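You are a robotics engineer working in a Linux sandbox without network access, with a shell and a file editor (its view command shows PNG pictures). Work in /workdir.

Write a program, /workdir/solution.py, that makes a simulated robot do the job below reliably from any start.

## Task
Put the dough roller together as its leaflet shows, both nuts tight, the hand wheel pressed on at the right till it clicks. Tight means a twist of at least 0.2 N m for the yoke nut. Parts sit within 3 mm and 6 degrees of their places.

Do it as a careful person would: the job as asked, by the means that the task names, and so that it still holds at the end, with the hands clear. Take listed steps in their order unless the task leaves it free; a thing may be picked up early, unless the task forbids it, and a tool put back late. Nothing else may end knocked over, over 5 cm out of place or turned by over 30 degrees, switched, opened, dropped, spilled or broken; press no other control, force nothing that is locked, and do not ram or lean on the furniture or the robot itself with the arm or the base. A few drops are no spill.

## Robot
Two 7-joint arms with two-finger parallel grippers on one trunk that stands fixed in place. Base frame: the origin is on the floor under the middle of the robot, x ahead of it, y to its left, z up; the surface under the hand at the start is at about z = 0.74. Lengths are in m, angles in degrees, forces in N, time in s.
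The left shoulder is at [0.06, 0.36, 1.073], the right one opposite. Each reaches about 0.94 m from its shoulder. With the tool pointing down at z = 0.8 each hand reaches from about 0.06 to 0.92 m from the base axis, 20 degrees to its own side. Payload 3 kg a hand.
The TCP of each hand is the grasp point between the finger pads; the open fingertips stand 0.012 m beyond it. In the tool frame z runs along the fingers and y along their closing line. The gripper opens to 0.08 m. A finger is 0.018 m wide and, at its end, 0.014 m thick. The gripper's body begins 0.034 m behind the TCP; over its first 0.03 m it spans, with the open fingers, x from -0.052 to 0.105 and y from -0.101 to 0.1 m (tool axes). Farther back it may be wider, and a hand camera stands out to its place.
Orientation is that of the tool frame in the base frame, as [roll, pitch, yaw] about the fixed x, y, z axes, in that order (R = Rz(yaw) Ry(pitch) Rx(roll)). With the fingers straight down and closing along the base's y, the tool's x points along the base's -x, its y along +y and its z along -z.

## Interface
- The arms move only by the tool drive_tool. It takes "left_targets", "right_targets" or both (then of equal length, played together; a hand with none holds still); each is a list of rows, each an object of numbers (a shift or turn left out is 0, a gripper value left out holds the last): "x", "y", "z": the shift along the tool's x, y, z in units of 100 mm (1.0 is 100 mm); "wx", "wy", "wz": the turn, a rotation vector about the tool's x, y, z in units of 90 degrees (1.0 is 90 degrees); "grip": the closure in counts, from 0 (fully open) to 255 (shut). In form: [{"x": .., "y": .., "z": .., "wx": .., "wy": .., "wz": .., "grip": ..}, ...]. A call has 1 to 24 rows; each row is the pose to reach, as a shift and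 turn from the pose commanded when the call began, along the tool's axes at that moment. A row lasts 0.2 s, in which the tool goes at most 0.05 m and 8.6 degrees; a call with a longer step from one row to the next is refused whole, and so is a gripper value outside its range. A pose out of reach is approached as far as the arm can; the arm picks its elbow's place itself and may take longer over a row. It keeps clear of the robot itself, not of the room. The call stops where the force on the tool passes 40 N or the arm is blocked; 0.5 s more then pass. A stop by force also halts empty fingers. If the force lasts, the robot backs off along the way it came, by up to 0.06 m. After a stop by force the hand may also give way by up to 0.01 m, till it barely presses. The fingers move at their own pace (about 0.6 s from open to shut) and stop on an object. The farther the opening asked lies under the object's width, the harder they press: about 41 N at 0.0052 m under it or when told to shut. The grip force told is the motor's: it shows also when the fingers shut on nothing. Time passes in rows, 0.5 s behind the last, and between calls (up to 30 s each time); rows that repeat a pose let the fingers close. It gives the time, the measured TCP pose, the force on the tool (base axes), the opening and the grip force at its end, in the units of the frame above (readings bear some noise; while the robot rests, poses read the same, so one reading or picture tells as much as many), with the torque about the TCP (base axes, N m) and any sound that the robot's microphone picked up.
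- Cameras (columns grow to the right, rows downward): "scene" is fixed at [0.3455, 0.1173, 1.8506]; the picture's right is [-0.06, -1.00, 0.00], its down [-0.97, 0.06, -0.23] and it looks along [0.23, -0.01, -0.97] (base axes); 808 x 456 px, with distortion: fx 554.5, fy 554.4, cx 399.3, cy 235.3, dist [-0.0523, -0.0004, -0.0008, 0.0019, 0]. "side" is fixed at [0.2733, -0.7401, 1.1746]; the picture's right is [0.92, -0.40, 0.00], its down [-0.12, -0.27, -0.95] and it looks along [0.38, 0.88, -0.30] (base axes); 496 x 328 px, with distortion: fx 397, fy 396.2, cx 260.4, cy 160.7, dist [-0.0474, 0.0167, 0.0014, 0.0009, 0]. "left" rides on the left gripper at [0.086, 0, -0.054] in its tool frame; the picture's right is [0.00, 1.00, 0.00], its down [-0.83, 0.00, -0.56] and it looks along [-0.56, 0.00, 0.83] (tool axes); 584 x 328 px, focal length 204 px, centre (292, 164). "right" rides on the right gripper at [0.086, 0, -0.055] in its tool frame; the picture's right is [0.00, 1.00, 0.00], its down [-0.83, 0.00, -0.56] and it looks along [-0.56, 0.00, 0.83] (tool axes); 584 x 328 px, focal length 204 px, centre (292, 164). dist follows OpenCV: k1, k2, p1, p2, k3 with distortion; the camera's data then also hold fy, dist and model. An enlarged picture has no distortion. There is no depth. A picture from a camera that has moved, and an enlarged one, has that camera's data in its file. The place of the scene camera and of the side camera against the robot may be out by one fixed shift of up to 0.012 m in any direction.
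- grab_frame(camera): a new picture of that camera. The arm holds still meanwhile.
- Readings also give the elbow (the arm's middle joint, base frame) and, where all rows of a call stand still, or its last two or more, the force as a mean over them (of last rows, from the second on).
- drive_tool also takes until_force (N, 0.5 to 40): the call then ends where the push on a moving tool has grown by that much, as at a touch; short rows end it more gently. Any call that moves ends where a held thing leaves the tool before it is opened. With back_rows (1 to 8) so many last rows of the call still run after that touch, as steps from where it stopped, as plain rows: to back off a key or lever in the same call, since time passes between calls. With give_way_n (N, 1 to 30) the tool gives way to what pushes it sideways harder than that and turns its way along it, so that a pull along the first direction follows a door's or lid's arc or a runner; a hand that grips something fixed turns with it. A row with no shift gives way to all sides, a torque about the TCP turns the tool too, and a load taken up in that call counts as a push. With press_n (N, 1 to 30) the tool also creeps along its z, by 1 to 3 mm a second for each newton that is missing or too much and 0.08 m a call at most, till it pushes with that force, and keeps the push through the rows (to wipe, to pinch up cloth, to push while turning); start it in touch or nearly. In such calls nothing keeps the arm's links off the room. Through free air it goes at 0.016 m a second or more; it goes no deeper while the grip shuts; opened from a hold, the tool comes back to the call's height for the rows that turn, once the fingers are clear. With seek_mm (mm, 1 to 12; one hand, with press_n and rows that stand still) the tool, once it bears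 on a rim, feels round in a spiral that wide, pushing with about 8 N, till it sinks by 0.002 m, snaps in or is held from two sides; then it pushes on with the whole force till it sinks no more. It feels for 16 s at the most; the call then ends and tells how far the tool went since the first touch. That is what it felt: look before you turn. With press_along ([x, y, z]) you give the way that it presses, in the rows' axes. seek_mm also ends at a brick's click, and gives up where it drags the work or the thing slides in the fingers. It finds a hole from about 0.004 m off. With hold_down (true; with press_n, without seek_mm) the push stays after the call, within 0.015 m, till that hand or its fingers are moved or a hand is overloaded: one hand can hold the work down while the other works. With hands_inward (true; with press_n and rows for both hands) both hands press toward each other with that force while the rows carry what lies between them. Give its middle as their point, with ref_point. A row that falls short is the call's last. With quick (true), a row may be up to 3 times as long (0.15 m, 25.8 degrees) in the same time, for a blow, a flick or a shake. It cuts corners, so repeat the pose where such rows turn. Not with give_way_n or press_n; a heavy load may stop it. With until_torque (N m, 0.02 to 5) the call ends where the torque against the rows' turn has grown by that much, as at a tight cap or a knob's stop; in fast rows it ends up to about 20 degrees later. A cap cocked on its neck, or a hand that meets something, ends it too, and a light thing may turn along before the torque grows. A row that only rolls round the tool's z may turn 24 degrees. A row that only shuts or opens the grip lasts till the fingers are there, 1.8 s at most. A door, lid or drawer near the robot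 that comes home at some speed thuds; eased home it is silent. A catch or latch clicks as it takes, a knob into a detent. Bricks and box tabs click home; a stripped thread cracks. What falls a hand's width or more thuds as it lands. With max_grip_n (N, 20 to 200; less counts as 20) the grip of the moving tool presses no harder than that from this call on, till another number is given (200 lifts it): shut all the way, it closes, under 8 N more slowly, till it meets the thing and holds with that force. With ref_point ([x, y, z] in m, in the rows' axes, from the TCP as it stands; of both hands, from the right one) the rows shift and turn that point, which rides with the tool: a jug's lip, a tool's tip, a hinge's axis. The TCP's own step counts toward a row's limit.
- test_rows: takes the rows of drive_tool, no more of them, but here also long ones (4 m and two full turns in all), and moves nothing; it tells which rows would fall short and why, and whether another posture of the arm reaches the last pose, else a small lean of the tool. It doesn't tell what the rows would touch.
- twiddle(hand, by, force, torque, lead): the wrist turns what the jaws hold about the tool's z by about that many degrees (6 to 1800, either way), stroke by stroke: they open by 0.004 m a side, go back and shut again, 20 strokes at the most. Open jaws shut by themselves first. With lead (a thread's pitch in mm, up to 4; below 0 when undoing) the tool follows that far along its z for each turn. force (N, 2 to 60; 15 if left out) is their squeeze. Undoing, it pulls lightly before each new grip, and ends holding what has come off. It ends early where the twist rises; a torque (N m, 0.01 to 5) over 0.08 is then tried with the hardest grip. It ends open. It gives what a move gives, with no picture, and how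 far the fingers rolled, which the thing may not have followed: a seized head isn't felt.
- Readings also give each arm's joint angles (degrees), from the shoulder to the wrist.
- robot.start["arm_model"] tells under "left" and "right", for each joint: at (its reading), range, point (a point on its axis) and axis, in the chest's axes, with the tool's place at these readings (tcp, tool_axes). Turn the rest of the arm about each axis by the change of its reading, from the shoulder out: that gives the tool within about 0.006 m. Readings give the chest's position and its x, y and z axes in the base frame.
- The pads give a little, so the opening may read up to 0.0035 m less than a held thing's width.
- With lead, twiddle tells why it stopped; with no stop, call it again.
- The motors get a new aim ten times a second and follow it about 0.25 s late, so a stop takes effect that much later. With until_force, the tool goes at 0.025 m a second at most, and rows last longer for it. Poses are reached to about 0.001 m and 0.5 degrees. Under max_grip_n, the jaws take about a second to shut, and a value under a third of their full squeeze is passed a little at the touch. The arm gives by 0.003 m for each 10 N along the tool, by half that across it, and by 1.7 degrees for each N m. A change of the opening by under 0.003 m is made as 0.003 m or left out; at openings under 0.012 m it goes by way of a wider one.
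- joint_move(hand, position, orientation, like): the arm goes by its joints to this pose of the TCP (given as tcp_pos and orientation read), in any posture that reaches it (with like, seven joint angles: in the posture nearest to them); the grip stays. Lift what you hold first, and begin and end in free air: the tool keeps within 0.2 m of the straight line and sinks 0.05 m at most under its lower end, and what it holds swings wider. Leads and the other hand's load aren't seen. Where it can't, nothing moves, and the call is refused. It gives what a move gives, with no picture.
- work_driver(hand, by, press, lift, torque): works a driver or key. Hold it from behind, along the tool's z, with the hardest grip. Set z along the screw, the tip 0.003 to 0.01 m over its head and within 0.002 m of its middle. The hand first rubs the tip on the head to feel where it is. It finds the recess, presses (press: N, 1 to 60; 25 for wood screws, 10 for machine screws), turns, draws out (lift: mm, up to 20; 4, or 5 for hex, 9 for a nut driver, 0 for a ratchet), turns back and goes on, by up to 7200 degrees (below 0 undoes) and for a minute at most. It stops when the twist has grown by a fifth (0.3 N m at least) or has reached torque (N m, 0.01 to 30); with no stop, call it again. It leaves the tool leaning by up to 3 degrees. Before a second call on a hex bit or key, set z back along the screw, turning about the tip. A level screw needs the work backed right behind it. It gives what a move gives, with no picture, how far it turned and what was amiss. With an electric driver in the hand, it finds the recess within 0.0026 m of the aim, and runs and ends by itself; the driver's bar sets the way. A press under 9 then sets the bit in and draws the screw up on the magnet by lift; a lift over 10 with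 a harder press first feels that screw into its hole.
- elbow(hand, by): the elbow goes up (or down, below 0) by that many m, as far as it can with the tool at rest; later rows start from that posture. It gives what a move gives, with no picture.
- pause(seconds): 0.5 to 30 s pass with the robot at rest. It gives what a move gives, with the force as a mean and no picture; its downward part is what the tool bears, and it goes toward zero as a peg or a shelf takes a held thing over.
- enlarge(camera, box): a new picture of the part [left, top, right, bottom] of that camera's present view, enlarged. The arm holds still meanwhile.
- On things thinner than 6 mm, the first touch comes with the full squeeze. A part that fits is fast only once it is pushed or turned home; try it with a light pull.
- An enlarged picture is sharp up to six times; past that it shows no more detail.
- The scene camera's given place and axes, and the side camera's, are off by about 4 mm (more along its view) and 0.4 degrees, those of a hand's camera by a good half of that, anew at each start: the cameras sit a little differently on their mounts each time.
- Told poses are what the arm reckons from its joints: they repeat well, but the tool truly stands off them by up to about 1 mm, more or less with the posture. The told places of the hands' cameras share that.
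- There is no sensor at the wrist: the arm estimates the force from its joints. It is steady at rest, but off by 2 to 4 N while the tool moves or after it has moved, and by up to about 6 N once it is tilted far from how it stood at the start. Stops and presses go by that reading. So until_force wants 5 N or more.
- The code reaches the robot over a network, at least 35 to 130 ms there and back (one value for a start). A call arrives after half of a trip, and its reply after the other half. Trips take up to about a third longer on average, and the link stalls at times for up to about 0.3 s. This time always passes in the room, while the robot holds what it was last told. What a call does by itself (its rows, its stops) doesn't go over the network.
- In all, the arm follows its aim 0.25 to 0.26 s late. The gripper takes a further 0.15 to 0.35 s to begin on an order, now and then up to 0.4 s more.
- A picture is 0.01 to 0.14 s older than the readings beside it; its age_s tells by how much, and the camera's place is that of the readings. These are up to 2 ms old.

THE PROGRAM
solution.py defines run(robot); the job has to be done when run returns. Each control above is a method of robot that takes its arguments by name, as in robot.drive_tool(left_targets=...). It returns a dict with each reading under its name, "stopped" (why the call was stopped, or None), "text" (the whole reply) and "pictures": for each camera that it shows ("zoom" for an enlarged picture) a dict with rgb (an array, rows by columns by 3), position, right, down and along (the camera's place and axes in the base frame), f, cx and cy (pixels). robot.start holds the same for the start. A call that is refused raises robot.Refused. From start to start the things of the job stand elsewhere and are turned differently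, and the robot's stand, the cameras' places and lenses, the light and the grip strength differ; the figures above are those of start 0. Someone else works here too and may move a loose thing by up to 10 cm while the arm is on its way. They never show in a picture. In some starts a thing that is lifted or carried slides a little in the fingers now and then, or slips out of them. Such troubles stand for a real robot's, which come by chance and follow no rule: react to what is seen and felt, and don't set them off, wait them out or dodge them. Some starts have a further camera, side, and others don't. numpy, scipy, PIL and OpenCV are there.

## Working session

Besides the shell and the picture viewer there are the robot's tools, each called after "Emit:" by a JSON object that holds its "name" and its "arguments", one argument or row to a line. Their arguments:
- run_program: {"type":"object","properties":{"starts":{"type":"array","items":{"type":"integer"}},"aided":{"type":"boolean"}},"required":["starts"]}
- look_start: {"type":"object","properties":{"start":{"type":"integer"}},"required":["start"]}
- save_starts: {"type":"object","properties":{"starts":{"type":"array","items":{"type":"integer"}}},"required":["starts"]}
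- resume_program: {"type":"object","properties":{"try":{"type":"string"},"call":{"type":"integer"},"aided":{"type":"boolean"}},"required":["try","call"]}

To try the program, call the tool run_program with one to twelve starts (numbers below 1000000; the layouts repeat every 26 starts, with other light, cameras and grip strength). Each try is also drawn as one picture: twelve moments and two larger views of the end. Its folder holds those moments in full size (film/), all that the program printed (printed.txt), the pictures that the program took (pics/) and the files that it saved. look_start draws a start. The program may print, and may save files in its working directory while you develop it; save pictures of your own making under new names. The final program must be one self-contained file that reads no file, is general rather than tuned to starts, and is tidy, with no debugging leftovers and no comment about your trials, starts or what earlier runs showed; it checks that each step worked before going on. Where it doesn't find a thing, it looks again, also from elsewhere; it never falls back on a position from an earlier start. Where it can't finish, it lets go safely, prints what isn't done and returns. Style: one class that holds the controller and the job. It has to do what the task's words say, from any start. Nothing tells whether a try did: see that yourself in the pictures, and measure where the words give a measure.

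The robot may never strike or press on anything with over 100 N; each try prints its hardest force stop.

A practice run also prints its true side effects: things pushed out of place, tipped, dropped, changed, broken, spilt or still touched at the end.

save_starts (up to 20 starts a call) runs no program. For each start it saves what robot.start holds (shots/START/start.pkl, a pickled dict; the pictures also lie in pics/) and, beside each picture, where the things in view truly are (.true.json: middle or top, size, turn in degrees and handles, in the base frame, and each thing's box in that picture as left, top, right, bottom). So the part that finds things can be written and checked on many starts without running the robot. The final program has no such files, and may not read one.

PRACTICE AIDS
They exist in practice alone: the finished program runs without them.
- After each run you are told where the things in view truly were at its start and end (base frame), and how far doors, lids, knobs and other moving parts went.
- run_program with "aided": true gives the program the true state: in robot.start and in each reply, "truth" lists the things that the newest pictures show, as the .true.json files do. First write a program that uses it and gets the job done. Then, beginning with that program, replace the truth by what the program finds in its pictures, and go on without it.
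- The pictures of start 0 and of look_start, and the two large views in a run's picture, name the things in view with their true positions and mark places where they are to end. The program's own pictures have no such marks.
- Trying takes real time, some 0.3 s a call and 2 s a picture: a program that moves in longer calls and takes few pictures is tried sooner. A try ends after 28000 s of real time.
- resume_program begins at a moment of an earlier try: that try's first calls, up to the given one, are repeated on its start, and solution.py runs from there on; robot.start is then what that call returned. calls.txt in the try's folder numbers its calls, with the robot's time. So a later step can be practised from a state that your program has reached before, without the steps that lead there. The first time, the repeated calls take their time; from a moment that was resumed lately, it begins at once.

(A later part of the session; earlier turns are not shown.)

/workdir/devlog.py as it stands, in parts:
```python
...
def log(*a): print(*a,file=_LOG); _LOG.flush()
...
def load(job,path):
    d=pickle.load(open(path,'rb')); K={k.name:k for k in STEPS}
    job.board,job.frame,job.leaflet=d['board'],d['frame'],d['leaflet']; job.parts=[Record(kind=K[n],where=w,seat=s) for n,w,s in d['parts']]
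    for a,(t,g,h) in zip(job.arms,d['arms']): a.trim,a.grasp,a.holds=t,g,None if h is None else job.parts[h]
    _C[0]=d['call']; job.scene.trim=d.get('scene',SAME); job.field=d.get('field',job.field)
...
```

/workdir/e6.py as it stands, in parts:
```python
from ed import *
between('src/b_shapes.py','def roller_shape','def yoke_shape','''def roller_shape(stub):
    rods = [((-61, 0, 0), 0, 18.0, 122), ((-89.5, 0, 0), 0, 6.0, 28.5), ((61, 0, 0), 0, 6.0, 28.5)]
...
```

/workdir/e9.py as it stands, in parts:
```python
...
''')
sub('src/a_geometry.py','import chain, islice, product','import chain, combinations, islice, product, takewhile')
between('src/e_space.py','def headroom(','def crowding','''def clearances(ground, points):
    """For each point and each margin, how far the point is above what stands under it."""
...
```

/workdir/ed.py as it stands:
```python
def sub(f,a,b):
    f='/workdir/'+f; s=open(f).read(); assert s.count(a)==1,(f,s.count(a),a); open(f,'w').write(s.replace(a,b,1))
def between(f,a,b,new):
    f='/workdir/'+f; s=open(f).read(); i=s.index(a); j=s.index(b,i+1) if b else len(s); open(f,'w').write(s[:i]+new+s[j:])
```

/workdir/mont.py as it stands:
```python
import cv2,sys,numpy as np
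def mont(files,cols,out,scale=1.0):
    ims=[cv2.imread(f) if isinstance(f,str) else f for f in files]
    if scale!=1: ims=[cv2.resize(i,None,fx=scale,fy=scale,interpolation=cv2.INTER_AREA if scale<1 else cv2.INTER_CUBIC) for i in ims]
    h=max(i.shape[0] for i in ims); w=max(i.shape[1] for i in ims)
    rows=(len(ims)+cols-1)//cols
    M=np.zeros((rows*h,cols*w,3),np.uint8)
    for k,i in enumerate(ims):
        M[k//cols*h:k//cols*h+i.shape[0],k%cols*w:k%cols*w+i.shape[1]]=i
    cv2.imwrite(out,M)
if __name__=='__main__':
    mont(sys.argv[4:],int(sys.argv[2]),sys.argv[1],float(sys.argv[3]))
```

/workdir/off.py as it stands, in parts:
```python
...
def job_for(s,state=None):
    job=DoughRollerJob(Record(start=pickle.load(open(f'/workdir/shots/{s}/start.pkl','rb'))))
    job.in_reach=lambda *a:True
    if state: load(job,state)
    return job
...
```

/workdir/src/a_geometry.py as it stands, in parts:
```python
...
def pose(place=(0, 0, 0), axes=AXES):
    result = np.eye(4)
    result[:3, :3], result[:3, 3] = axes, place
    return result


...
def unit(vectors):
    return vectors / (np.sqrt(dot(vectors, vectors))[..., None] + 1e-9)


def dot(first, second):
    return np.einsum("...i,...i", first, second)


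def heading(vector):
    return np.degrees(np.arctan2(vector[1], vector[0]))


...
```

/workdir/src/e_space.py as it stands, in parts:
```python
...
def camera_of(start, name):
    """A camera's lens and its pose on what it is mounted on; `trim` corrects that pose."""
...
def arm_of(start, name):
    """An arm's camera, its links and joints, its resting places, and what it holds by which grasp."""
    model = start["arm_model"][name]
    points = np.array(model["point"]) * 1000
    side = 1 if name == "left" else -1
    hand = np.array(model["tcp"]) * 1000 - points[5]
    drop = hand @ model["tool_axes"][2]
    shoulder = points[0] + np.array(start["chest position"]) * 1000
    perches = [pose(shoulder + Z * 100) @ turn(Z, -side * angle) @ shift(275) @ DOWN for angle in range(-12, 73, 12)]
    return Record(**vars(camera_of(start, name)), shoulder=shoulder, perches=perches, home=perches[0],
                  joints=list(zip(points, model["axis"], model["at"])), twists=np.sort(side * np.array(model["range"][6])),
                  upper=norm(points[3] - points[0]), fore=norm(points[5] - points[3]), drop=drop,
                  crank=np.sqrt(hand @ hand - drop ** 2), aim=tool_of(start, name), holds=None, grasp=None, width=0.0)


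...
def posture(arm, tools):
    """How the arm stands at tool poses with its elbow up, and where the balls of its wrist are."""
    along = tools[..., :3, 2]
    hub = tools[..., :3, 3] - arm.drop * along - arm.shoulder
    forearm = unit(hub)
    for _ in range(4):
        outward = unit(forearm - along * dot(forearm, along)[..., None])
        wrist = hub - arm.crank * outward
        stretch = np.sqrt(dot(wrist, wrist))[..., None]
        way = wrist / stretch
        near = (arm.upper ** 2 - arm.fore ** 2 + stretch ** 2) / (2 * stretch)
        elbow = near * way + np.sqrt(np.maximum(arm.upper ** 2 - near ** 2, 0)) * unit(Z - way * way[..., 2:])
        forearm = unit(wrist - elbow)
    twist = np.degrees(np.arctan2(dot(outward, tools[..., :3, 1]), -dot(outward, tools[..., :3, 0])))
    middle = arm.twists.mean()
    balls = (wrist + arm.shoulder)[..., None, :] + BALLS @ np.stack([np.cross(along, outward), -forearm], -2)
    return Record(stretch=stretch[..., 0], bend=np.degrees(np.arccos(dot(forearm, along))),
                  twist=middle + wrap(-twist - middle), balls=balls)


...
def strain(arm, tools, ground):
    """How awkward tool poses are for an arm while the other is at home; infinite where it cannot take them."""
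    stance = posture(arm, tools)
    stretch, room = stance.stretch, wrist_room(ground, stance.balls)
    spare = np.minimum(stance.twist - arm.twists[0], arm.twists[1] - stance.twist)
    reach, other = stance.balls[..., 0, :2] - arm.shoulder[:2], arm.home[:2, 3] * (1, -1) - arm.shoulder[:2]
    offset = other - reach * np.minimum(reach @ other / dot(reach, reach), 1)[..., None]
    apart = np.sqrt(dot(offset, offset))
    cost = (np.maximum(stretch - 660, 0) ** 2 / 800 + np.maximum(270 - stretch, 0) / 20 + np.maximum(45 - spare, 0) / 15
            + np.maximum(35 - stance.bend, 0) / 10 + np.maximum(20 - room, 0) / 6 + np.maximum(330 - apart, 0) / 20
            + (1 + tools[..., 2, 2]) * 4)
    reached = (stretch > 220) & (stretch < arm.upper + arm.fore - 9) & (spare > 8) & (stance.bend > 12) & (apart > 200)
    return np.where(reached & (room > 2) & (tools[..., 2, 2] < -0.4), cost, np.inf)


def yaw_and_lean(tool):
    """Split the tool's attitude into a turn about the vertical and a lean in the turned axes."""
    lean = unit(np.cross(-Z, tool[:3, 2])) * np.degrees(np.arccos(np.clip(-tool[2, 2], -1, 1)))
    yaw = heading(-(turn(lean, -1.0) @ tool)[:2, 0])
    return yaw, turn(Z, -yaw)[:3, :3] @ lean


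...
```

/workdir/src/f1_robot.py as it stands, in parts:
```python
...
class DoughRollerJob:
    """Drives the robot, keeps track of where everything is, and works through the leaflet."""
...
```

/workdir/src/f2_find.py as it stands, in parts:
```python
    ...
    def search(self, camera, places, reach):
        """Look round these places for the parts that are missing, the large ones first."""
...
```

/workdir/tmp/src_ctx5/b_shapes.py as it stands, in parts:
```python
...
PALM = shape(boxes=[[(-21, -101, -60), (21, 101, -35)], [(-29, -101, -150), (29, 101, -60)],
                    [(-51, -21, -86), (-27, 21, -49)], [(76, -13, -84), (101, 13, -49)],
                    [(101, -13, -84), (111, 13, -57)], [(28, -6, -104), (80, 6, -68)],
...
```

```bash
cd /workdir && python3 - <<'E'
import glob,re
R=[]
for f in glob.glob('runs/03[01]_*/log.txt')+glob.glob('runs/025_*/log.txt'):
    for l in open(f):
        m=re.search(r'feel left (\S+).*bend (\d+) str (\d+) Q \w+ \[(.*)\]',l)
        if m:
            q=[float(x) for x in m.group(4).split(',')]; R.append((q[5],q[4],q[2],int(m.group(2)),int(m.group(3)),float(m.group(1)),f[5:17]))
R.sort(); print(len(R))
for r in R[:45]: print(r)
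print(sorted(R,key=lambda r:-abs(r[1]))[:25])
E
```

```text
1892
(-30.1, -145.3, -55.1, 31, 242, 0.3, '031_start32/')
(-26.7, -141.8, -48.9, 25, 255, 0.2, '031_start32/')
(-25.1, -163.2, -32.0, 21, 285, 0.5, '031_start32/')
(-24.4, 67.9, 59.7, 16, 336, 0.5, '031_start31/')
(-23.2, -153.5, -40.2, 17, 283, 0.5, '031_start32/')
(-21.4, -150.2, -37.1, 14, 283, 1.2, '031_start32/')
(-19.6, -109.3, -64.9, 11, 218, 0.4, '031_start32/')
(-15.9, -43.0, 3.8, 15, 528, 0.6, '025_start7/l')
(-12.1, -12.7, -34.6, 15, 494, 0.3, '025_start4/l')
(-11.7, -45.2, 9.9, 13, 500, 0.3, '025_start7/l')
(-9.3, -14.1, -36.6, 15, 475, 0.6, '025_start4/l')
(-4.8, -106.5, -29.6, 13, 299, 0.8, '031_start32/')
(-4.4, 78.1, 48.9, 9, 226, 0.6, '031_start31/')
(-3.2, 86.7, 8.0, 13, 567, 0.2, '031_start36/')
(-0.7, -3.2, -119.2, 46, 531, 3.3, '025_start9/l')
(-0.5, -33.2, -61.2, 46, 436, 2.6, '025_start9/l')
(-0.4, 77.3, 2.1, 10, 538, 0.7, '031_start36/')
(0.8, 75.9, 1.0, 10, 531, 0.5, '031_start36/')
(1.0, -9.3, -0.1, 13, 267, 0.5, '031_start34/')
(4.0, 131.8, -5.7, 14, 507, 0.4, '031_start34/')
(4.9, 48.0, -12.5, 13, 269, 0.3, '025_start8/l')
(5.9, -95.1, -13.0, 15, 494, 0.5, '031_start30/')
(6.7, -87.2, -12.3, 15, 475, 0.1, '031_start30/')
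(6.9, -6.3, 4.6, 19, 257, 0.5, '031_start34/')
(6.9, 136.4, -8.9, 12, 514, 0.5, '031_start34/')
(7.6, 6.5, 6.1, 20, 472, 0.9, '031_start33/')
(7.7, -4.8, 2.7, 20, 329, 0.6, '025_start6/l')
(8.9, 30.9, -28.6, 19, 259, 0.5, '025_start8/l')
(9.3, -0.1, 0.4, 21, 347, 0.6, '031_start30/')
(9.7, -31.8, -8.1, 21, 273, 0.3, '031_start32/')
(10.2, -37.2, -4.3, 21, 272, 0.6, '025_start6/l')
(10.4, 18.8, -2.8, 22, 256, 0.5, '031_start34/')
(10.4, 43.0, 1.6, 20, 232, 0.6, '031_start31/')
(10.5, -4.9, 2.1, 23, 355, 0.8, '031_start32/')
(10.6, -4.0, 1.0, 23, 384, 2.3, '025_start12/')
(10.6, 6.4, 6.1, 23, 467, 0.5, '031_start33/')
(10.7, -66.3, 28.7, 13, 267, 0.5, '025_start3/l')
(10.7, -6.2, 4.0, 23, 359, 0.5, '031_start31/')
(10.8, -5.2, 5.3, 23, 383, 2.7, '025_start12/')
(11.1, -9.5, 6.7, 23, 385, 1.0, '025_start12/')
(11.3, 11.8, 13.6, 24, 285, 0.7, '031_start38/')
(11.4, 19.7, 6.5, 23, 284, 0.7, '025_start12/')
(11.8, -47.6, 42.0, 19, 258, 1.1, '025_start3/l')
(11.9, 117.2, -1.1, 13, 528, 0.9, '031_start36/')
(12.3, -3.7, 4.7, 24, 320, 0.5, '025_start6/l')
[(-25.1, -163.2, -32.0, 21, 285, 0.5, '031_start32/'), (-23.2, -153.5, -40.2, 17, 283, 0.5, '031_start32/'), (44.7, -151.2, 5.0, 34, 357, 0.4, '031_start32/'), (-21.4, -150.2, -37.1, 14, 283, 1.2, '031_start32/'), (41.0, -149.7, 4.8, 30, 346, 0.5, '031_start32/'), (-30.1, -145.3, -55.1, 31, 242, 0.3, '031_start32/'), (-26.7, -141.8, -48.9, 25, 255, 0.2, '031_start32/'), (6.9, 136.4, -8.9, 12, 514, 0.5, '031_start34/'), (4.0, 131.8, -5.7, 14, 507, 0.4, '031_start34/'), (76.0, 123.1, -53.1, 45, 372, 1.8, '025_start0/l'), (13.7, 122.3, -2.9, 13, 538, 0.8, '031_start36/'), (11.9, 117.2, -1.1, 13, 528, 0.9, '031_start36/'), (24.4, 116.6, 125.3, 16, 282, 0.1, '025_start6/l'), (42.5, -112.7, -9.1, 42, 385, 0.5, '031_start34/'), (41.8,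 -110.4, -9.6, 42, 372, 0.3, '031_start34/'), (-19.6, -109.3, -64.9, 11, 218, 0.4, '031_start32/'), (20.7, 108.2, 118.9, 17, 257, 0.5, '025_start6/l'), (41.9, -108.0, 0.4, 39, 474, 2.0, '031_start35/'), (-4.8, -106.5, -29.6, 13, 299, 0.8, '031_start32/'), (19.6, 105.2, -0.9, 19, 599, 0.4, '025_start12/'), (71.6, 103.1, 100.9, 31, 226, 1.0, '031_start34/'), (18.9, 102.5, -0.9, 19, 590, 0.5, '025_start12/'), (90.9, -101.7, 72.4, 66, 661, 0.2, '025_start7/l'), (90.6, -101.4, 72.2, 64, 646, 0.4, '025_start7/l'), (90.4, -100.8, 72.2, 62, 636, 1.5, '025_start7/l')]
```

```bash
cd /workdir && export OMP_NUM_THREADS=1 && cat ed.py && python3 - <<'E'
from ed import *
sub('src/e_space.py','''    along = tools[..., :3, 2]
    hub = tools[..., :3, 3] - arm.drop * along - arm.shoulder
    forearm = unit(hub)
    for _ in range(4):
        outward = unit(forearm - along * dot(forearm, along)[..., None])
''','''    along = tools[..., :3, 2]
    hub = tools[..., :3, 3] - arm.drop * along - arm.shoulder
    roll_axis = unit(hub + Z * 200)
    for _ in range(5):
        outward = unit(roll_axis - along * dot(roll_axis, along)[..., None])
''')
sub('src/e_space.py','''        forearm = unit(wrist - elbow)
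    twist''','''        forearm, hinge = unit(wrist - elbow), unit(np.cross(Z, wrist))
        roll_axis = unit(forearm + arm.kink * np.cross(hinge, forearm))
    across = np.cross(outward, along)
    twist''')
sub('src/e_space.py','''BALLS @ np.stack([np.cross(along, outward), -forearm], -2)
    return Record(stretch=stretch[..., 0], bend=np.degrees(np.arccos(dot(forearm, along))),
                  twist''','''BALLS @ np.stack([-across, -forearm], -2)
    return Record(stretch=stretch[..., 0], bend=np.degrees(np.arccos(dot(roll_axis, along))),
                  roll=np.degrees(np.arccos(dot(across, hinge))), twist''')
sub('src/e_space.py','''    return Record(**vars(camera_of(start, name)), shoulder=shoulder,''','''    kink = np.tan(np.arccos(abs(unit(points[5] - points[3]) @ model["axis"][4])))
    return Record(**vars(camera_of(start, name)), kink=kink, shoulder=shoulder,''')
E
cat > t29.py <<'E'
exec(open('off.py').read())
import re
R=[]
for f in sorted(glob.glob('runs/031_*/log.txt')):
    job=DoughRollerJob(Record(start=pickle.load(open(f.replace('log.txt','start.pkl'),'rb')))); T=None
    for l in open(f):
        m=re.search(r'^\s*\. \d+ \S* ?\((.*) \| (.*?)\) F',l)
        if m: T=pose([float(x) for x in m.group(1).split()],Rotation.from_euler('xyz',[float(x) for x in m.group(2).split()],degrees=True).as_matrix())
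        m=re.search(r'feel left (\S+).*bend (\d+) str (\d+) Q (\w+) \[(.*)\]',l)
        if m:
            q=[float(x) for x in m.group(5).split(',')]; P=posture(job.arms[m.group(4)=='right'],T); R.append((q[2],q[4],q[5],P.roll,P.bend,P.stretch))
R=np.array(R); print(job.arms[0].kink)
G=R[abs(R[:,0])<6]; print(len(G),np.percentile(abs(G[:,1])-G[:,3],[1,10,50,90,99]),np.percentile(G[:,2]-G[:,4],[1,10,50,90,99]))
print(R[np.argsort(R[:,2])][:40].round(0)); print(R[np.argsort(-R[:,3])][:25].round(0))
print([( (R[:,4]<b).sum()) for b in (6,8,10,12,15,20)],len(R))
E
python3 t29.py | paste - - - 
```

```text
def sub(f,a,b):
    f='/workdir/'+f; s=open(f).read(); assert s.count(a)==1,(f,s.count(a),a); open(f,'w').write(s.replace(a,b,1))
def between(f,a,b,new):
    f='/workdir/'+f; s=open(f).read(); i=s.index(a); j=s.index(b,i+1) if b else len(s); open(f,'w').write(s[:i]+new+s[j:])
0.21489797899745097	600 [-5.67 -2.68  0.46  3.99  9.05] [-1.71 -0.34  0.02  0.37  1.47]	[[ -55. -145.  -30.   41.   21.  251.]
 [ -49. -142.  -27.   52.   18.  269.]	 [ -32. -163.  -25.    1.    9.  285.]	 [  60.   68.  -24.   39.   14.  221.]
 [ -40. -154.  -23.    7.    5.  283.]	 [ -37. -150.  -21.   49.    6.  306.]	 [ -65. -109.  -20.   17.    7.  208.]
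 [ -30. -106.   -5.   35.   11.  227.]	 [  49.   78.   -4.   19.    8.  199.]	 [   8.   87.   -3.   16.   13.  509.]
 [   2.   77.   -0.   11.   10.  503.]	 [   1.   76.    1.   12.   10.  501.]	 [  -0.   -9.    1.   10.    1.  268.]
 [  -6.  132.    4.   69.   16.  415.]	 [ -13.  -95.    6.   73.   14.  475.]	 [ -12.  -87.    7.   66.   13.  461.]
 [   5.   -6.    7.    1.    7.  257.]	 [  -9.  136.    7.  100.   12.  456.]	 [   6.    6.    8.   20.    9.  475.]
 [   0.   -0.    9.    1.    9.  347.]	 [  -8.  -32.   10.   38.   11.  282.]	 [   2.   43.   10.   41.   10.  243.]
 [  -3.   19.   10.   15.   10.  258.]	 [   2.   -5.   10.    1.   10.  355.]	 [   6.    6.   11.   17.   11.  468.]
 [   4.   -6.   11.    1.   11.  359.]	 [  14.   12.   11.   28.   13.  291.]	 [  -1.  117.   12.   97.   14.  497.]
 [   6.  -11.   14.    1.   13.  384.]	 [  -3.  122.   14.  109.   14.  516.]	 [   1.   -0.   14.    1.   14.  339.]
 [   4.   -4.   15.    1.   15.  349.]	 [   6.   -5.   15.    1.   15.  352.]	 [  -4.  -25.   15.   26.   15.  268.]
 [  -4.    7.   16.    0.   16.  404.]	 [  -1.   28.   16.   28.   16.  227.]	 [  -6.  -48.   16.   51.   18.  565.]
 [  -8.   11.   16.    9.   16.  248.]	 [   3.   -3.   17.    1.   17.  417.]	 [  -6.   10.   17.    1.   17.  414.]]
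[[   5. -151.   45.  151.   44.  362.]	 [   5. -150.   41.  150.   40.  352.]	 [  -9. -113.   42.  114.   46.  398.]
 [ -10. -110.   42.  111.   45.  386.]	 [  -3.  122.   14.  109.   14.  516.]	 [   0. -108.   42.  108.   42.  487.]
 [  -9.  136.    7.  100.   12.  456.]	 [  -1.  117.   12.   97.   14.  497.]	 [  -4.   97.   48.   95.   46.  554.]
 [  -6.  -92.   36.   95.   39.  582.]	 [  -4.   95.   48.   93.   46.  549.]	 [  -5.   95.   48.   93.   46.  546.]
 [   3.  -92.   29.   91.   29.  263.]	 [ 101.  103.   72.   87.   29.  244.]	 [   3.  -85.   29.   84.   29.  247.]
 [   5.   80.   32.   81.   34.  470.]	 [  -8.   86.   24.   78.   21.  484.]	 [   4.   77.   33.   78.   35.  460.]
 [  90.   97.   73.   78.   30.  223.]	 [  -0.  -77.   42.   77.   42.  576.]	 [   0.  -75.   42.   75.   42.  568.]
 [ -13.  -95.    6.   73.   14.  475.]	 [  -9.   82.   25.   73.   21.  473.]	 [  -6.  132.    4.   69.   16.  415.]
 [ -12.  -87.    7.   66.   13.  461.]]	[np.int64(3), np.int64(5), np.int64(10), np.int64(19), np.int64(30), np.int64(49)] 934	
```

```bash
cd /workdir && export OMP_NUM_THREADS=1 && python3 - <<'E'
from ed import *
sub('src/e_space.py','bend=np.degrees(np.arccos(dot(roll_axis, along))),','bend=np.degrees(np.arctan2(dot(roll_axis, outward), dot(roll_axis, along))),')
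E
python3 t29.py | paste - - - ; cat t23.py; cat t25.py | head -30
```

```text
0.21489797899745097	600 [-5.67 -2.68  0.46  3.99  9.05] [-1.29 -0.32  0.02  0.39  1.83]	[[ -55. -145.  -30.   41.   21.  251.]
 [ -49. -142.  -27.   52.   18.  269.]	 [ -32. -163.  -25.    1.    9.  285.]	 [  60.   68.  -24.   39.   -8.  221.]
 [ -40. -154.  -23.    7.    5.  283.]	 [ -37. -150.  -21.   49.    0.  306.]	 [ -65. -109.  -20.   17.   -2.  208.]
 [ -30. -106.   -5.   35.   -6.  227.]	 [  49.   78.   -4.   19.   -6.  199.]	 [   8.   87.   -3.   16.  -10.  509.]
 [   2.   77.   -0.   11.   -8.  503.]	 [   1.   76.    1.   12.   -7.  501.]	 [  -0.   -9.    1.   10.    1.  268.]
 [  -6.  132.    4.   69.   -6.  415.]	 [ -13.  -95.    6.   73.   10.  475.]	 [ -12.  -87.    7.   66.    9.  461.]
 [   5.   -6.    7.    1.    7.  257.]	 [  -9.  136.    7.  100.    2.  456.]	 [   6.    6.    8.   20.    9.  475.]
 [   0.   -0.    9.    1.    9.  347.]	 [  -8.  -32.   10.   38.   11.  282.]	 [   2.   43.   10.   41.   10.  243.]
 [  -3.   19.   10.   15.   10.  258.]	 [   2.   -5.   10.    1.   10.  355.]	 [   6.    6.   11.   17.   11.  468.]
 [   4.   -6.   11.    1.   11.  359.]	 [  14.   12.   11.   28.   13.  291.]	 [  -1.  117.   12.   97.   11.  497.]
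 [   6.  -11.   14.    1.   13.  384.]	 [  -3.  122.   14.  109.   12.  516.]	 [   1.   -0.   14.    1.   14.  339.]
 [   4.   -4.   15.    1.   15.  349.]	 [   6.   -5.   15.    1.   15.  352.]	 [  -4.  -25.   15.   26.   15.  268.]
 [  -4.    7.   16.    0.   16.  404.]	 [  -1.   28.   16.   28.   16.  227.]	 [  -6.  -48.   16.   51.   18.  565.]
 [  -8.   11.   16.    9.   16.  248.]	 [   3.   -3.   17.    1.   17.  417.]	 [  -6.   10.   17.    1.   17.  414.]]
[[   5. -151.   45.  151.   44.  362.]	 [   5. -150.   41.  150.   40.  352.]	 [  -9. -113.   42.  114.   46.  398.]
 [ -10. -110.   42.  111.   45.  386.]	 [  -3.  122.   14.  109.   12.  516.]	 [   0. -108.   42.  108.   42.  487.]
 [  -9.  136.    7.  100.    2.  456.]	 [  -1.  117.   12.   97.   11.  497.]	 [  -4.   97.   48.   95.   46.  554.]
 [  -6.  -92.   36.   95.   39.  582.]	 [  -4.   95.   48.   93.   46.  549.]	 [  -5.   95.   48.   93.   46.  546.]
 [   3.  -92.   29.   91.   29.  263.]	 [ 101.  103.   72.   87.   29.  244.]	 [   3.  -85.   29.   84.   29.  247.]
 [   5.   80.   32.   81.   34.  470.]	 [  -8.   86.   24.   78.   20.  484.]	 [   4.   77.   33.   78.   35.  460.]
 [  90.   97.   73.   78.   30.  223.]	 [  -0.  -77.   42.   77.   42.  576.]	 [   0.  -75.   42.   75.   42.  568.]
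 [ -13.  -95.    6.   73.   10.  475.]	 [  -9.   82.   25.   73.   21.  473.]	 [  -6.  132.    4.   69.   -6.  415.]
 [ -12.  -87.    7.   66.    9.  461.]]	[np.int64(12), np.int64(13), np.int64(18), np.int64(25), np.int64(31), np.int64(49)] 934	
from t2 import *
s=int(sys.argv[1]); rng=np.random.default_rng(int(sys.argv[2])); n=int(sys.argv[3])
for k in range(n):
    job=plan_job(s); x,y,yaw=rng.uniform(-60,60),rng.uniform(-30,66),rng.uniform(-180,180)
    job.frame=job.board@shift(x,y)@turn(Z,yaw)
    for i,p in enumerate(job.parts):
        if p.kind.spin is X: p.where=job.board@pose(RACKS[p.kind.name])
        if p.kind not in (DRIVE,PRESSURE,WHEEL): p.where=shift(5000+100*i,5000)@p.where
    t=time.time(); out=play(job,[DRIVE,PRESSURE,NUT,WHEEL] if 0 else [DRIVE,PRESSURE,WHEEL])
    w=[p for p in job.parts if p.kind is WHEEL][0]; w.seat=WHEEL.seats[0]@turn(X,-40)
    g,points=job.ground(),hand_points(0); tools=job.frame@WHEEL.seats[0]@shift(2+RIM_X)@hub_pushes()
    c=[crowding(g,apply(tool,points[points[:,2]<-8]))[0] for tool in tools]; c=np.array([strain(a,tools,g)+c for a in job.arms])
    print(s,'(%.0f %.0f %.0f)'%(x,y,yaw),'%.0fs'%(time.time()-t),' '.join(out).replace(' m0',''),'hub %.1f'%c.min(),flush=True)
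from off import *
for run,call in (('025_start8',853),('025_start12',379),('025_start6',297),('025_start11',514),('025_start9',481),('025_start8',241 )):
    try: job=job_at(run,call)
    except Exception as e: print(run,call,e); continue
    what=next(w for w in STEPS if job.to_do(w)); t=time.time()
    m=job.plan([i for i in job.loose() if i.kind is what]); print(run,what.name,short(m) if m else None,'%.0fs'%(time.time()-t))
    if m: print('    frame',brief(job.frame),'tool',brief(m.goal@m.grasp),'stretch',posture(m.arm,m.goal@m.grasp).stretch)
```

```bash
cd /workdir && export OMP_NUM_THREADS=1 && python3 - <<'E'
from ed import *
between('src/e_space.py','    cost = (np.maximum(stretch - 660','def yaw_and_lean','''    cost = (excess(stretch, 660) ** 2 / 800 + excess(270, stretch) / 20 + excess(45, spare) / 15
            + excess(23, stance.bend) / 7 + excess(stance.roll, 70) / 25 + excess(20, room) / 6
            + excess(330, apart) / 20 + (1 + tools[..., 2, 2]) * 4)
    reached = ((stretch > 220) & (stretch < arm.upper + arm.fore - 9) & (spare > 8) & (stance.bend > 7)
               & (stance.roll < 130) & (apart > 200) & (room > 2) & (tools[..., 2, 2] < -0.4))
    return np.where(reached, cost, np.inf)


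''')
sub('src/a_geometry.py','def heading(vector):','''def excess(value, limit):
    return np.maximum(value - limit, 0)


def heading(vector):''')
sub('src/b_shapes.py','[(-51, -21, -86), (-27, 21, -49)]','[(-53, -24, -86), (-27, 24, -45)]')
E
cat t2.py
```

```text
from off import *
def plan_job(s):
    job=job_for(s,'tmp/layout%d.pkl'%s); job.make_way=lambda a:None; return job
def play(job,kinds=STEPS):
    out=[]
    for what in STEPS:
        for _ in what.seats:
            for k in range(10):
                items=[p for p in job.parts if p.kind is what and p.seat is None]
                move=job.plan(items) if what in kinds else None
                if move is None:
                    if what in kinds: out.append('FAIL '+' '.join('%s%s'%(i.kind.name,apply(inv(job.board),i.where[:3,3]).round()) for i in items))
                    items[0].seat=job.seat_targets(what)[0].seat
                    break
                item=move.item
                if move.seat is None: out.append('%s(%s %s %.0f m%.0f)'%('drag' if not move.grasps.lifts else 'rough' if move.grasps.play else 'relay',item.kind.name[:3],move.arm.name[0],move.cost,misturn(item.kind,item.where))); item.where=settled(item.kind,move.goal,job.board[2,3])
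                else: out.append('%s:%s%.0f'%(what.name[:3],move.arm.name[0],move.cost)); item.seat=move.seat; break
            else: out.append('LOOP'); items[0].seat=job.seat_targets(what)[0].seat
    return out
if __name__=='__main__':
  for s in map(int,sys.argv[1:]):
    t=time.time(); out=play(plan_job(s))
    print(s,'%.0fs'%(time.time()-t),' '.join(out),flush=True)
```

```bash
cd /workdir && grep -n "drive roller" runs/031_start30/log.txt | grep -E "< plan" | cut -c1-200; awk '/> insert/{n++} n==3' runs/031_start30/log.txt | grep -v -E "fit[0-9]|sight" | cut -c1-200 | head -40
```

```text
145:< plan <move drive roller left cost 6.7 lift 0.0 w 10/26 grasp (99.0 -4.1 9.1 | 156.0 0.0 180.0) to (894.5 93.7 772.0 | 0.0 0.0 -135.2)> cpu 2.0
164:< plan <move drive roller left cost 5.1 lift 0.0 w 12/28 grasp (80.8 -4.0 9.1 | 155.8 6.4 177.1) to (873.0 74.2 770.6 | -0.0 -0.2 -134.4)> cpu 3.5
183:< plan <move drive roller left cost 8.9 lift 2.8 w 36/46 grasp (24.0 -3.2 8.4 | 159.0 0.0 -180.0) to S(0.0 0.0 66.7 | -6.0 0.0 0.0)> cpu 0.2
413:< plan_held <move drive roller left cost 0.1 lift 0.0 w 36/46 grasp (24.2 -1.9 6.6 | 158.9 -3.2 -178.2) to (503.1 -145.1 772.0 | -18.0 0.0 -150.0)> cpu 0.6
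425:< plan <move drive roller right cost 0.1 lift 0.0 w 36/52 grasp (-0.3 0.0 2.0 | 180.0 -8.0 -0.0) to S(0.0 0.0 66.7 | 6.0 0.0 0.0)> cpu 2.7
605:< plan <move drive roller left cost 0.1 lift 0.0 w 36/52 grasp (0.3 0.0 2.0 | 180.0 -8.0 180.0) to S(0.0 0.0 66.7 | 6.0 0.0 0.0)> cpu 2.5
> insert #179 t228
   . 186 9 (697.7 -35.0 881.2 | 165.2 -2.0 121.0) F [1.3, 0.4, -4.1] T [-0.16, 0.12, 0.02] w 35.4 
   feel left 0.6 [-0.03 -0.36  0.46] wrist err [0. 0. 0.] [ 1. -0.  0.] bend 63 str 646 Q left [40.8, 46.6, -8.7, 79.0, -10.3, 51.0, -17.9]
   . 190 9 (697.2 -35.2 868.3 | 165.0 -2.3 121.5) F [2.2, 1.4, -4.4] T [-0.1, 0.05, -0.05] w 35.4 
   feel left 0.5 [ 0.44  0.13 -0.21] wrist err [-0.  1. -1.] [ 0.  0. -1.] bend 63 str 647 Q left [41.0, 47.9, -8.9, 78.8, -10.6, 50.2, -17.0]
   ! 191 drive_tool left stopped in row 14 (left hand): the force on the tool changed by as much as was asked; the commanded pose now l 
   . 191 9 (697.7 -36.2 834.5 | 165.3 -1.9 121.2) F [1.0, -0.7, -1.4] T [-0.12, -0.01, -0.04] w 35.4 
   feel left 6.6 [-0.72  0.13 -6.53] wrist err [ 0.  0. -1.] [ 0. -0. -1.] bend 60 str 649 Q left [40.4, 51.2, -8.3, 78.2, -10.6, 47.3, -16.7]
   . 193 9 (697.5 -35.5 881.5 | 164.9 -2.6 121.3) F [1.5, -0.7, -5.4] T [-0.02, 0.08, -0.09] w 35.4 
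   feel left 0.4 [ 0.04  0.05 -0.41] wrist err [0. 0. 0.] [ 0.  0. -0.] bend 64 str 648 Q left [40.8, 46.9, -8.5, 78.3, -11.1, 51.9, -17.3]
   . 197 9 (697.9 -35.5 868.7 | 164.9 -2.5 121.8) F [0.9, 1.0, -3.6] T [-0.3, 0.08, 0.02] w 35.4 
   feel left 0.6 [-0.5  -0.17 -0.34] wrist err [-0. -0. -0.] [-0. -0. -0.] bend 63 str 649 Q left [40.8, 48.1, -8.5, 78.2, -11.1, 50.9, -16.5]
   ! 198 drive_tool left stopped in row 14 (left hand): the force on the tool changed by as much as was asked; the commanded pose now l 
   . 198 9 (697.4 -35.9 834.5 | 165.4 -2.1 121.1) F [0.6, -1.0, -0.6] T [-0.2, 0.03, -0.13] w 35.4 
   feel left 6.3 [-0.66  0.4  -6.26] wrist err [ 0. -0.  1.] [ 0. -1.  1.] bend 60 str 649 Q left [40.1, 51.1, -7.8, 78.0, -11.0, 47.6, -16.6]
   . 200 9 (697.6 -35.3 881.0 | 165.1 -2.4 121.6) F [2.0, -0.7, -4.9] T [0.0, 0.07, 0.01] w 35.7 
   feel left 0.4 [-0.16  0.01  0.36] wrist err [-0. -1. -0.] [-0. -0.  0.] bend 64 str 648 Q left [40.4, 46.9, -7.9, 78.3, -11.2, 51.8, -16.9]
   . 204 9 (698.6 -35.1 867.7 | 165.3 -2.9 121.6) F [0.5, 0.0, -3.1] T [-0.04, -0.05, 0.0] w 35.7 
   feel left 0.8 [-0.43 -0.35  0.5 ] wrist err [-0. -0. -1.] [-1.  0. -1.] bend 64 str 651 Q left [40.2, 48.5, -7.8, 77.5, -11.3, 51.6, -16.9]
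   ! 205 drive_tool left stopped in row 14 (left hand): the force on the tool changed by as much as was asked; the commanded pose now l 
   . 205 9 (698.1 -35.2 835.2 | 165.1 -2.2 121.4) F [1.1, 0.6, -2.4] T [-0.22, 0.04, -0.05] w 35.7 
   feel left 7.1 [-0.34  0.06 -7.12] wrist err [ 0.  0. -1.] [ 0.  0. -0.] bend 60 str 649 Q left [39.9, 51.2, -7.6, 77.9, -11.6, 47.8, -16.0]
   . 207 9 (697.4 -34.7 880.7 | 165.1 -2.8 121.4) F [1.7, 1.4, -3.8] T [-0.19, 0.0, -0.03] w 35.7 
   feel left 0.8 [ 0.54 -0.29  0.5 ] wrist err [ 0. -0. -0.] [-0.  0. -0.] bend 65 str 649 Q left [40.1, 47.0, -7.5, 78.1, -11.8, 52.3, -16.9]
   . 211 9 (697.0 -35.7 867.9 | 165.1 -2.8 121.4) F [1.7, -0.1, -5.0] T [0.0, 0.05, 0.01] w 35.7 
   feel left 0.5 [-0.3  -0.14  0.35] wrist err [ 0.  0. -0.] [-0.  1. -0.] bend 64 str 649 Q left [40.1, 48.1, -7.5, 78.1, -11.9, 51.2, -16.5]
   ! 212 drive_tool left stopped in row 14 (left hand): the force on the tool changed by as much as was asked; the commanded pose now l 
   . 212 9 (696.0 -35.9 834.6 | 165.2 -2.4 121.4) F [1.5, 0.6, -4.8] T [-0.11, -0.02, -0.07] w 35.7 
   feel left 6.5 [-0.05  0.75 -6.46] wrist err [1. 1. 0.] [0. 1. 0.] bend 60 str 649 Q left [39.8, 51.0, -7.3, 78.1, -12.0, 48.0, -15.7]
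   . 214 9 (697.9 -35.1 881.0 | 164.9 -2.7 121.8) F [0.5, -1.1, -4.6] T [0.15, -0.05, -0.01] w 35.7 
   feel left 0.5 [-0.2  -0.39  0.25] wrist err [1. 1. 0.] [ 0.  1. -0.] bend 65 str 649 Q left [39.9, 47.0, -7.3, 78.0, -12.2, 52.4, -16.2]
   . 218 9 (697.1 -34.1 867.8 | 165.3 -2.9 121.3) F [1.0, -1.0, -3.0] T [0.02, -0.02, 0.11] w 35.7 
   feel left 1.0 [ 0.6  -0.35  0.7 ] wrist err [ 1.  1. -0.] [-0.  1. -0.] bend 64 str 649 Q left [39.5, 48.0, -6.9, 78.2, -12.1, 51.4, -16.7]
   . 219 9 (697.9 -35.4 834.4 | 165.5 -1.7 121.2) F [0.4, 0.2, 4.5] T [-0.49, -0.04, -0.07] w 35.7 
   feel left 6.1 [-1.01 -0.47 -6.03] wrist err [ 1.  1. -0.] [ 1.  2. -0.] bend 59 str 648 Q left [39.0, 51.0, -6.6, 78.3, -12.0, 47.2, -16.0]
   . 221 9 (697.7 -36.2 882.2 | 165.1 -3.0 121.8) F [1.9, -0.1, -5.3] T [-0.01, 0.04, 0.01] w 35.7 
   feel left 1.0 [-0.68  0.22 -0.71] wrist err [1. 1. 1.] [-0.  2.  1.] bend 65 str 651 Q left [39.6, 47.1, -6.8, 77.4, -12.4, 53.1, -16.2]
   . 225 9 (698.2 -36.8 868.1 | 165.0 -3.0 121.5) F [0.9, 0.9, -3.3] T [-0.15, -0.04, 0.04] w 35.7 
   feel left 0.7 [-0.65  0.08  0.35] wrist err [1. 0. 1.] [-0.  1.  1.] bend 64 str 651 Q left [39.6, 48.5, -6.8, 77.1, -12.7, 52.0, -16.1]
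   ! 226 drive_tool left stopped in row 14 (left hand): the force on the tool changed by as much as was asked; the commanded pose now l 
```

```bash
cd /workdir && grep -n -B8 -A4 "40 N\|passed 40\|force limit" runs/031_start30/log.txt | grep -v "fit[0-9]" | cut -c1-260 | head -40; grep -h "^ *!" runs/031_*/log.txt | sed -E 's/[0-9.]+//g; s/^ *//' | cut -c1-110 | sort | uniq -c | sort -rn | head -20
```

```text
359- > sight #270 t355
364- < sight True cpu 1.1
365-   . 274 9 (697.0 -33.5 868.1 | 164.9 -3.8 121.7) F [2.0, -1.0, -4.4] T [-0.02, 0.07, -0.03] w 35.7 
366-   feel left 0.4 [ 0.25 -0.31  0.16] wrist err [2. 1. 1.] [-0.  4.  1.] bend 65 str 651 Q left [37.9, 48.2, -4.5, 77.2, -15.1, 53.0, -14.9]
367:   ! 275 drive_tool left stopped in row 13 (left hand): the force on the tool passed its limit at 40 N (the readings are from after the 
368-   . 275 9 (696.3 -35.4 836.0 | 164.9 -3.7 121.7) F [0.9, -0.2, -4.0] T [-0.01, -0.04, 0.02] w 35.7 
369-   feel left 8.0 [-1.19  1.17 -7.86] wrist err [2. 2. 1.] [-0.  4.  1.] bend 62 str 652 Q left [37.9, 51.4, -4.5, 76.6, -15.3, 50.5, -14.0]
370-   . 277 9 (697.3 -34.9 881.3 | 164.9 -3.8 121.7) F [1.9, 0.0, -4.9] T [-0.01, 0.14, -0.05] w 35.7 
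371-   feel left 0.9 [ 0.84  0.16 -0.04] wrist err [2. 1. 1.] [-0.  4.  1.] bend 66 str 652 Q left [37.8, 47.3, -4.2, 76.8, -15.1, 54.3, -15.1]
     94 !  test_rows left  left hand would fall short: row , , , , , , , , , , , , , , , , , , , , ,  (row : joint ,  
     92 !  drive_tool left stopped in row  (left hand): the torque grew by the amount asked; the commanded pose is now
     51 !  drive_tool left stopped in row  (left hand): the force on the tool changed by as much as was asked; the com
     51 !  drive_tool left  left hand out of reach, approached as far as the arm can: row  (row : joint ,  at its end 
     30 !  drive_tool right stopped in row  (right hand): the torque grew by the amount asked; the commanded pose is n
     25 !  test_rows left  left hand would fall short: row , , , , , , , , , , , , , , , , , ,  (row : joint ,  at its
     20 !  test_rows left  left hand would fall short: row , , , , , , , , , ,  (row : joint  at its end ( is at the s
     19 !  test_rows left  left hand would fall short: row , , , , , , , , , , , , , , , , , , , , , ,  (row : joint ,
     17 !  test_rows left  left hand would fall short: row , , , , , , , , , , , ,  (row : joint ,  at its end ( is at
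     12 !  test_rows left  left hand would fall short: row , , , , , , , , , , , , , , , , , , ,  (row : joint ,  at i
     12 !  test_rows left  left hand would fall short: row , , , , , , , , , , , , , ,  (row : joint ,  at its end ( i
     11 !  test_rows left  left hand would fall short: row , , , , , , , , , , , , , , , , ,  (row : joint ,  at its e
     11 !  test_rows left  left hand would fall short: row , , , , , , , , , , , , , , ,  (row : joint ,  at its end (
     10 !  test_rows left  left hand would fall short: row , , , , , , , , , , ,  (row : joint ,  at its end ( is at t
     10 !  test_rows left  left hand would fall short: row , , , , , , , , ,  (row : joint ,  at its end ( is at the s
     10 !  test_rows left  left hand would fall short: row , , , , ,  (row : joint ,  at its end ( is at the shoulder)
     10 !  drive_tool right stopped in row  (right hand): the force on the tool changed by as much as was asked; the c
      9 !  drive_tool left stopped in row  (left hand): the held thing left the tool; the commanded pose is now the me
      8 !  test_rows left  left hand would fall short: row , , , , , , , , , , , , , , , , , , , ,  (row : joint ,  at
      8 !  test_rows left  left hand would fall short: row , , , , , , , , , , , , ,  (row : joint ,  at its end ( is 
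```

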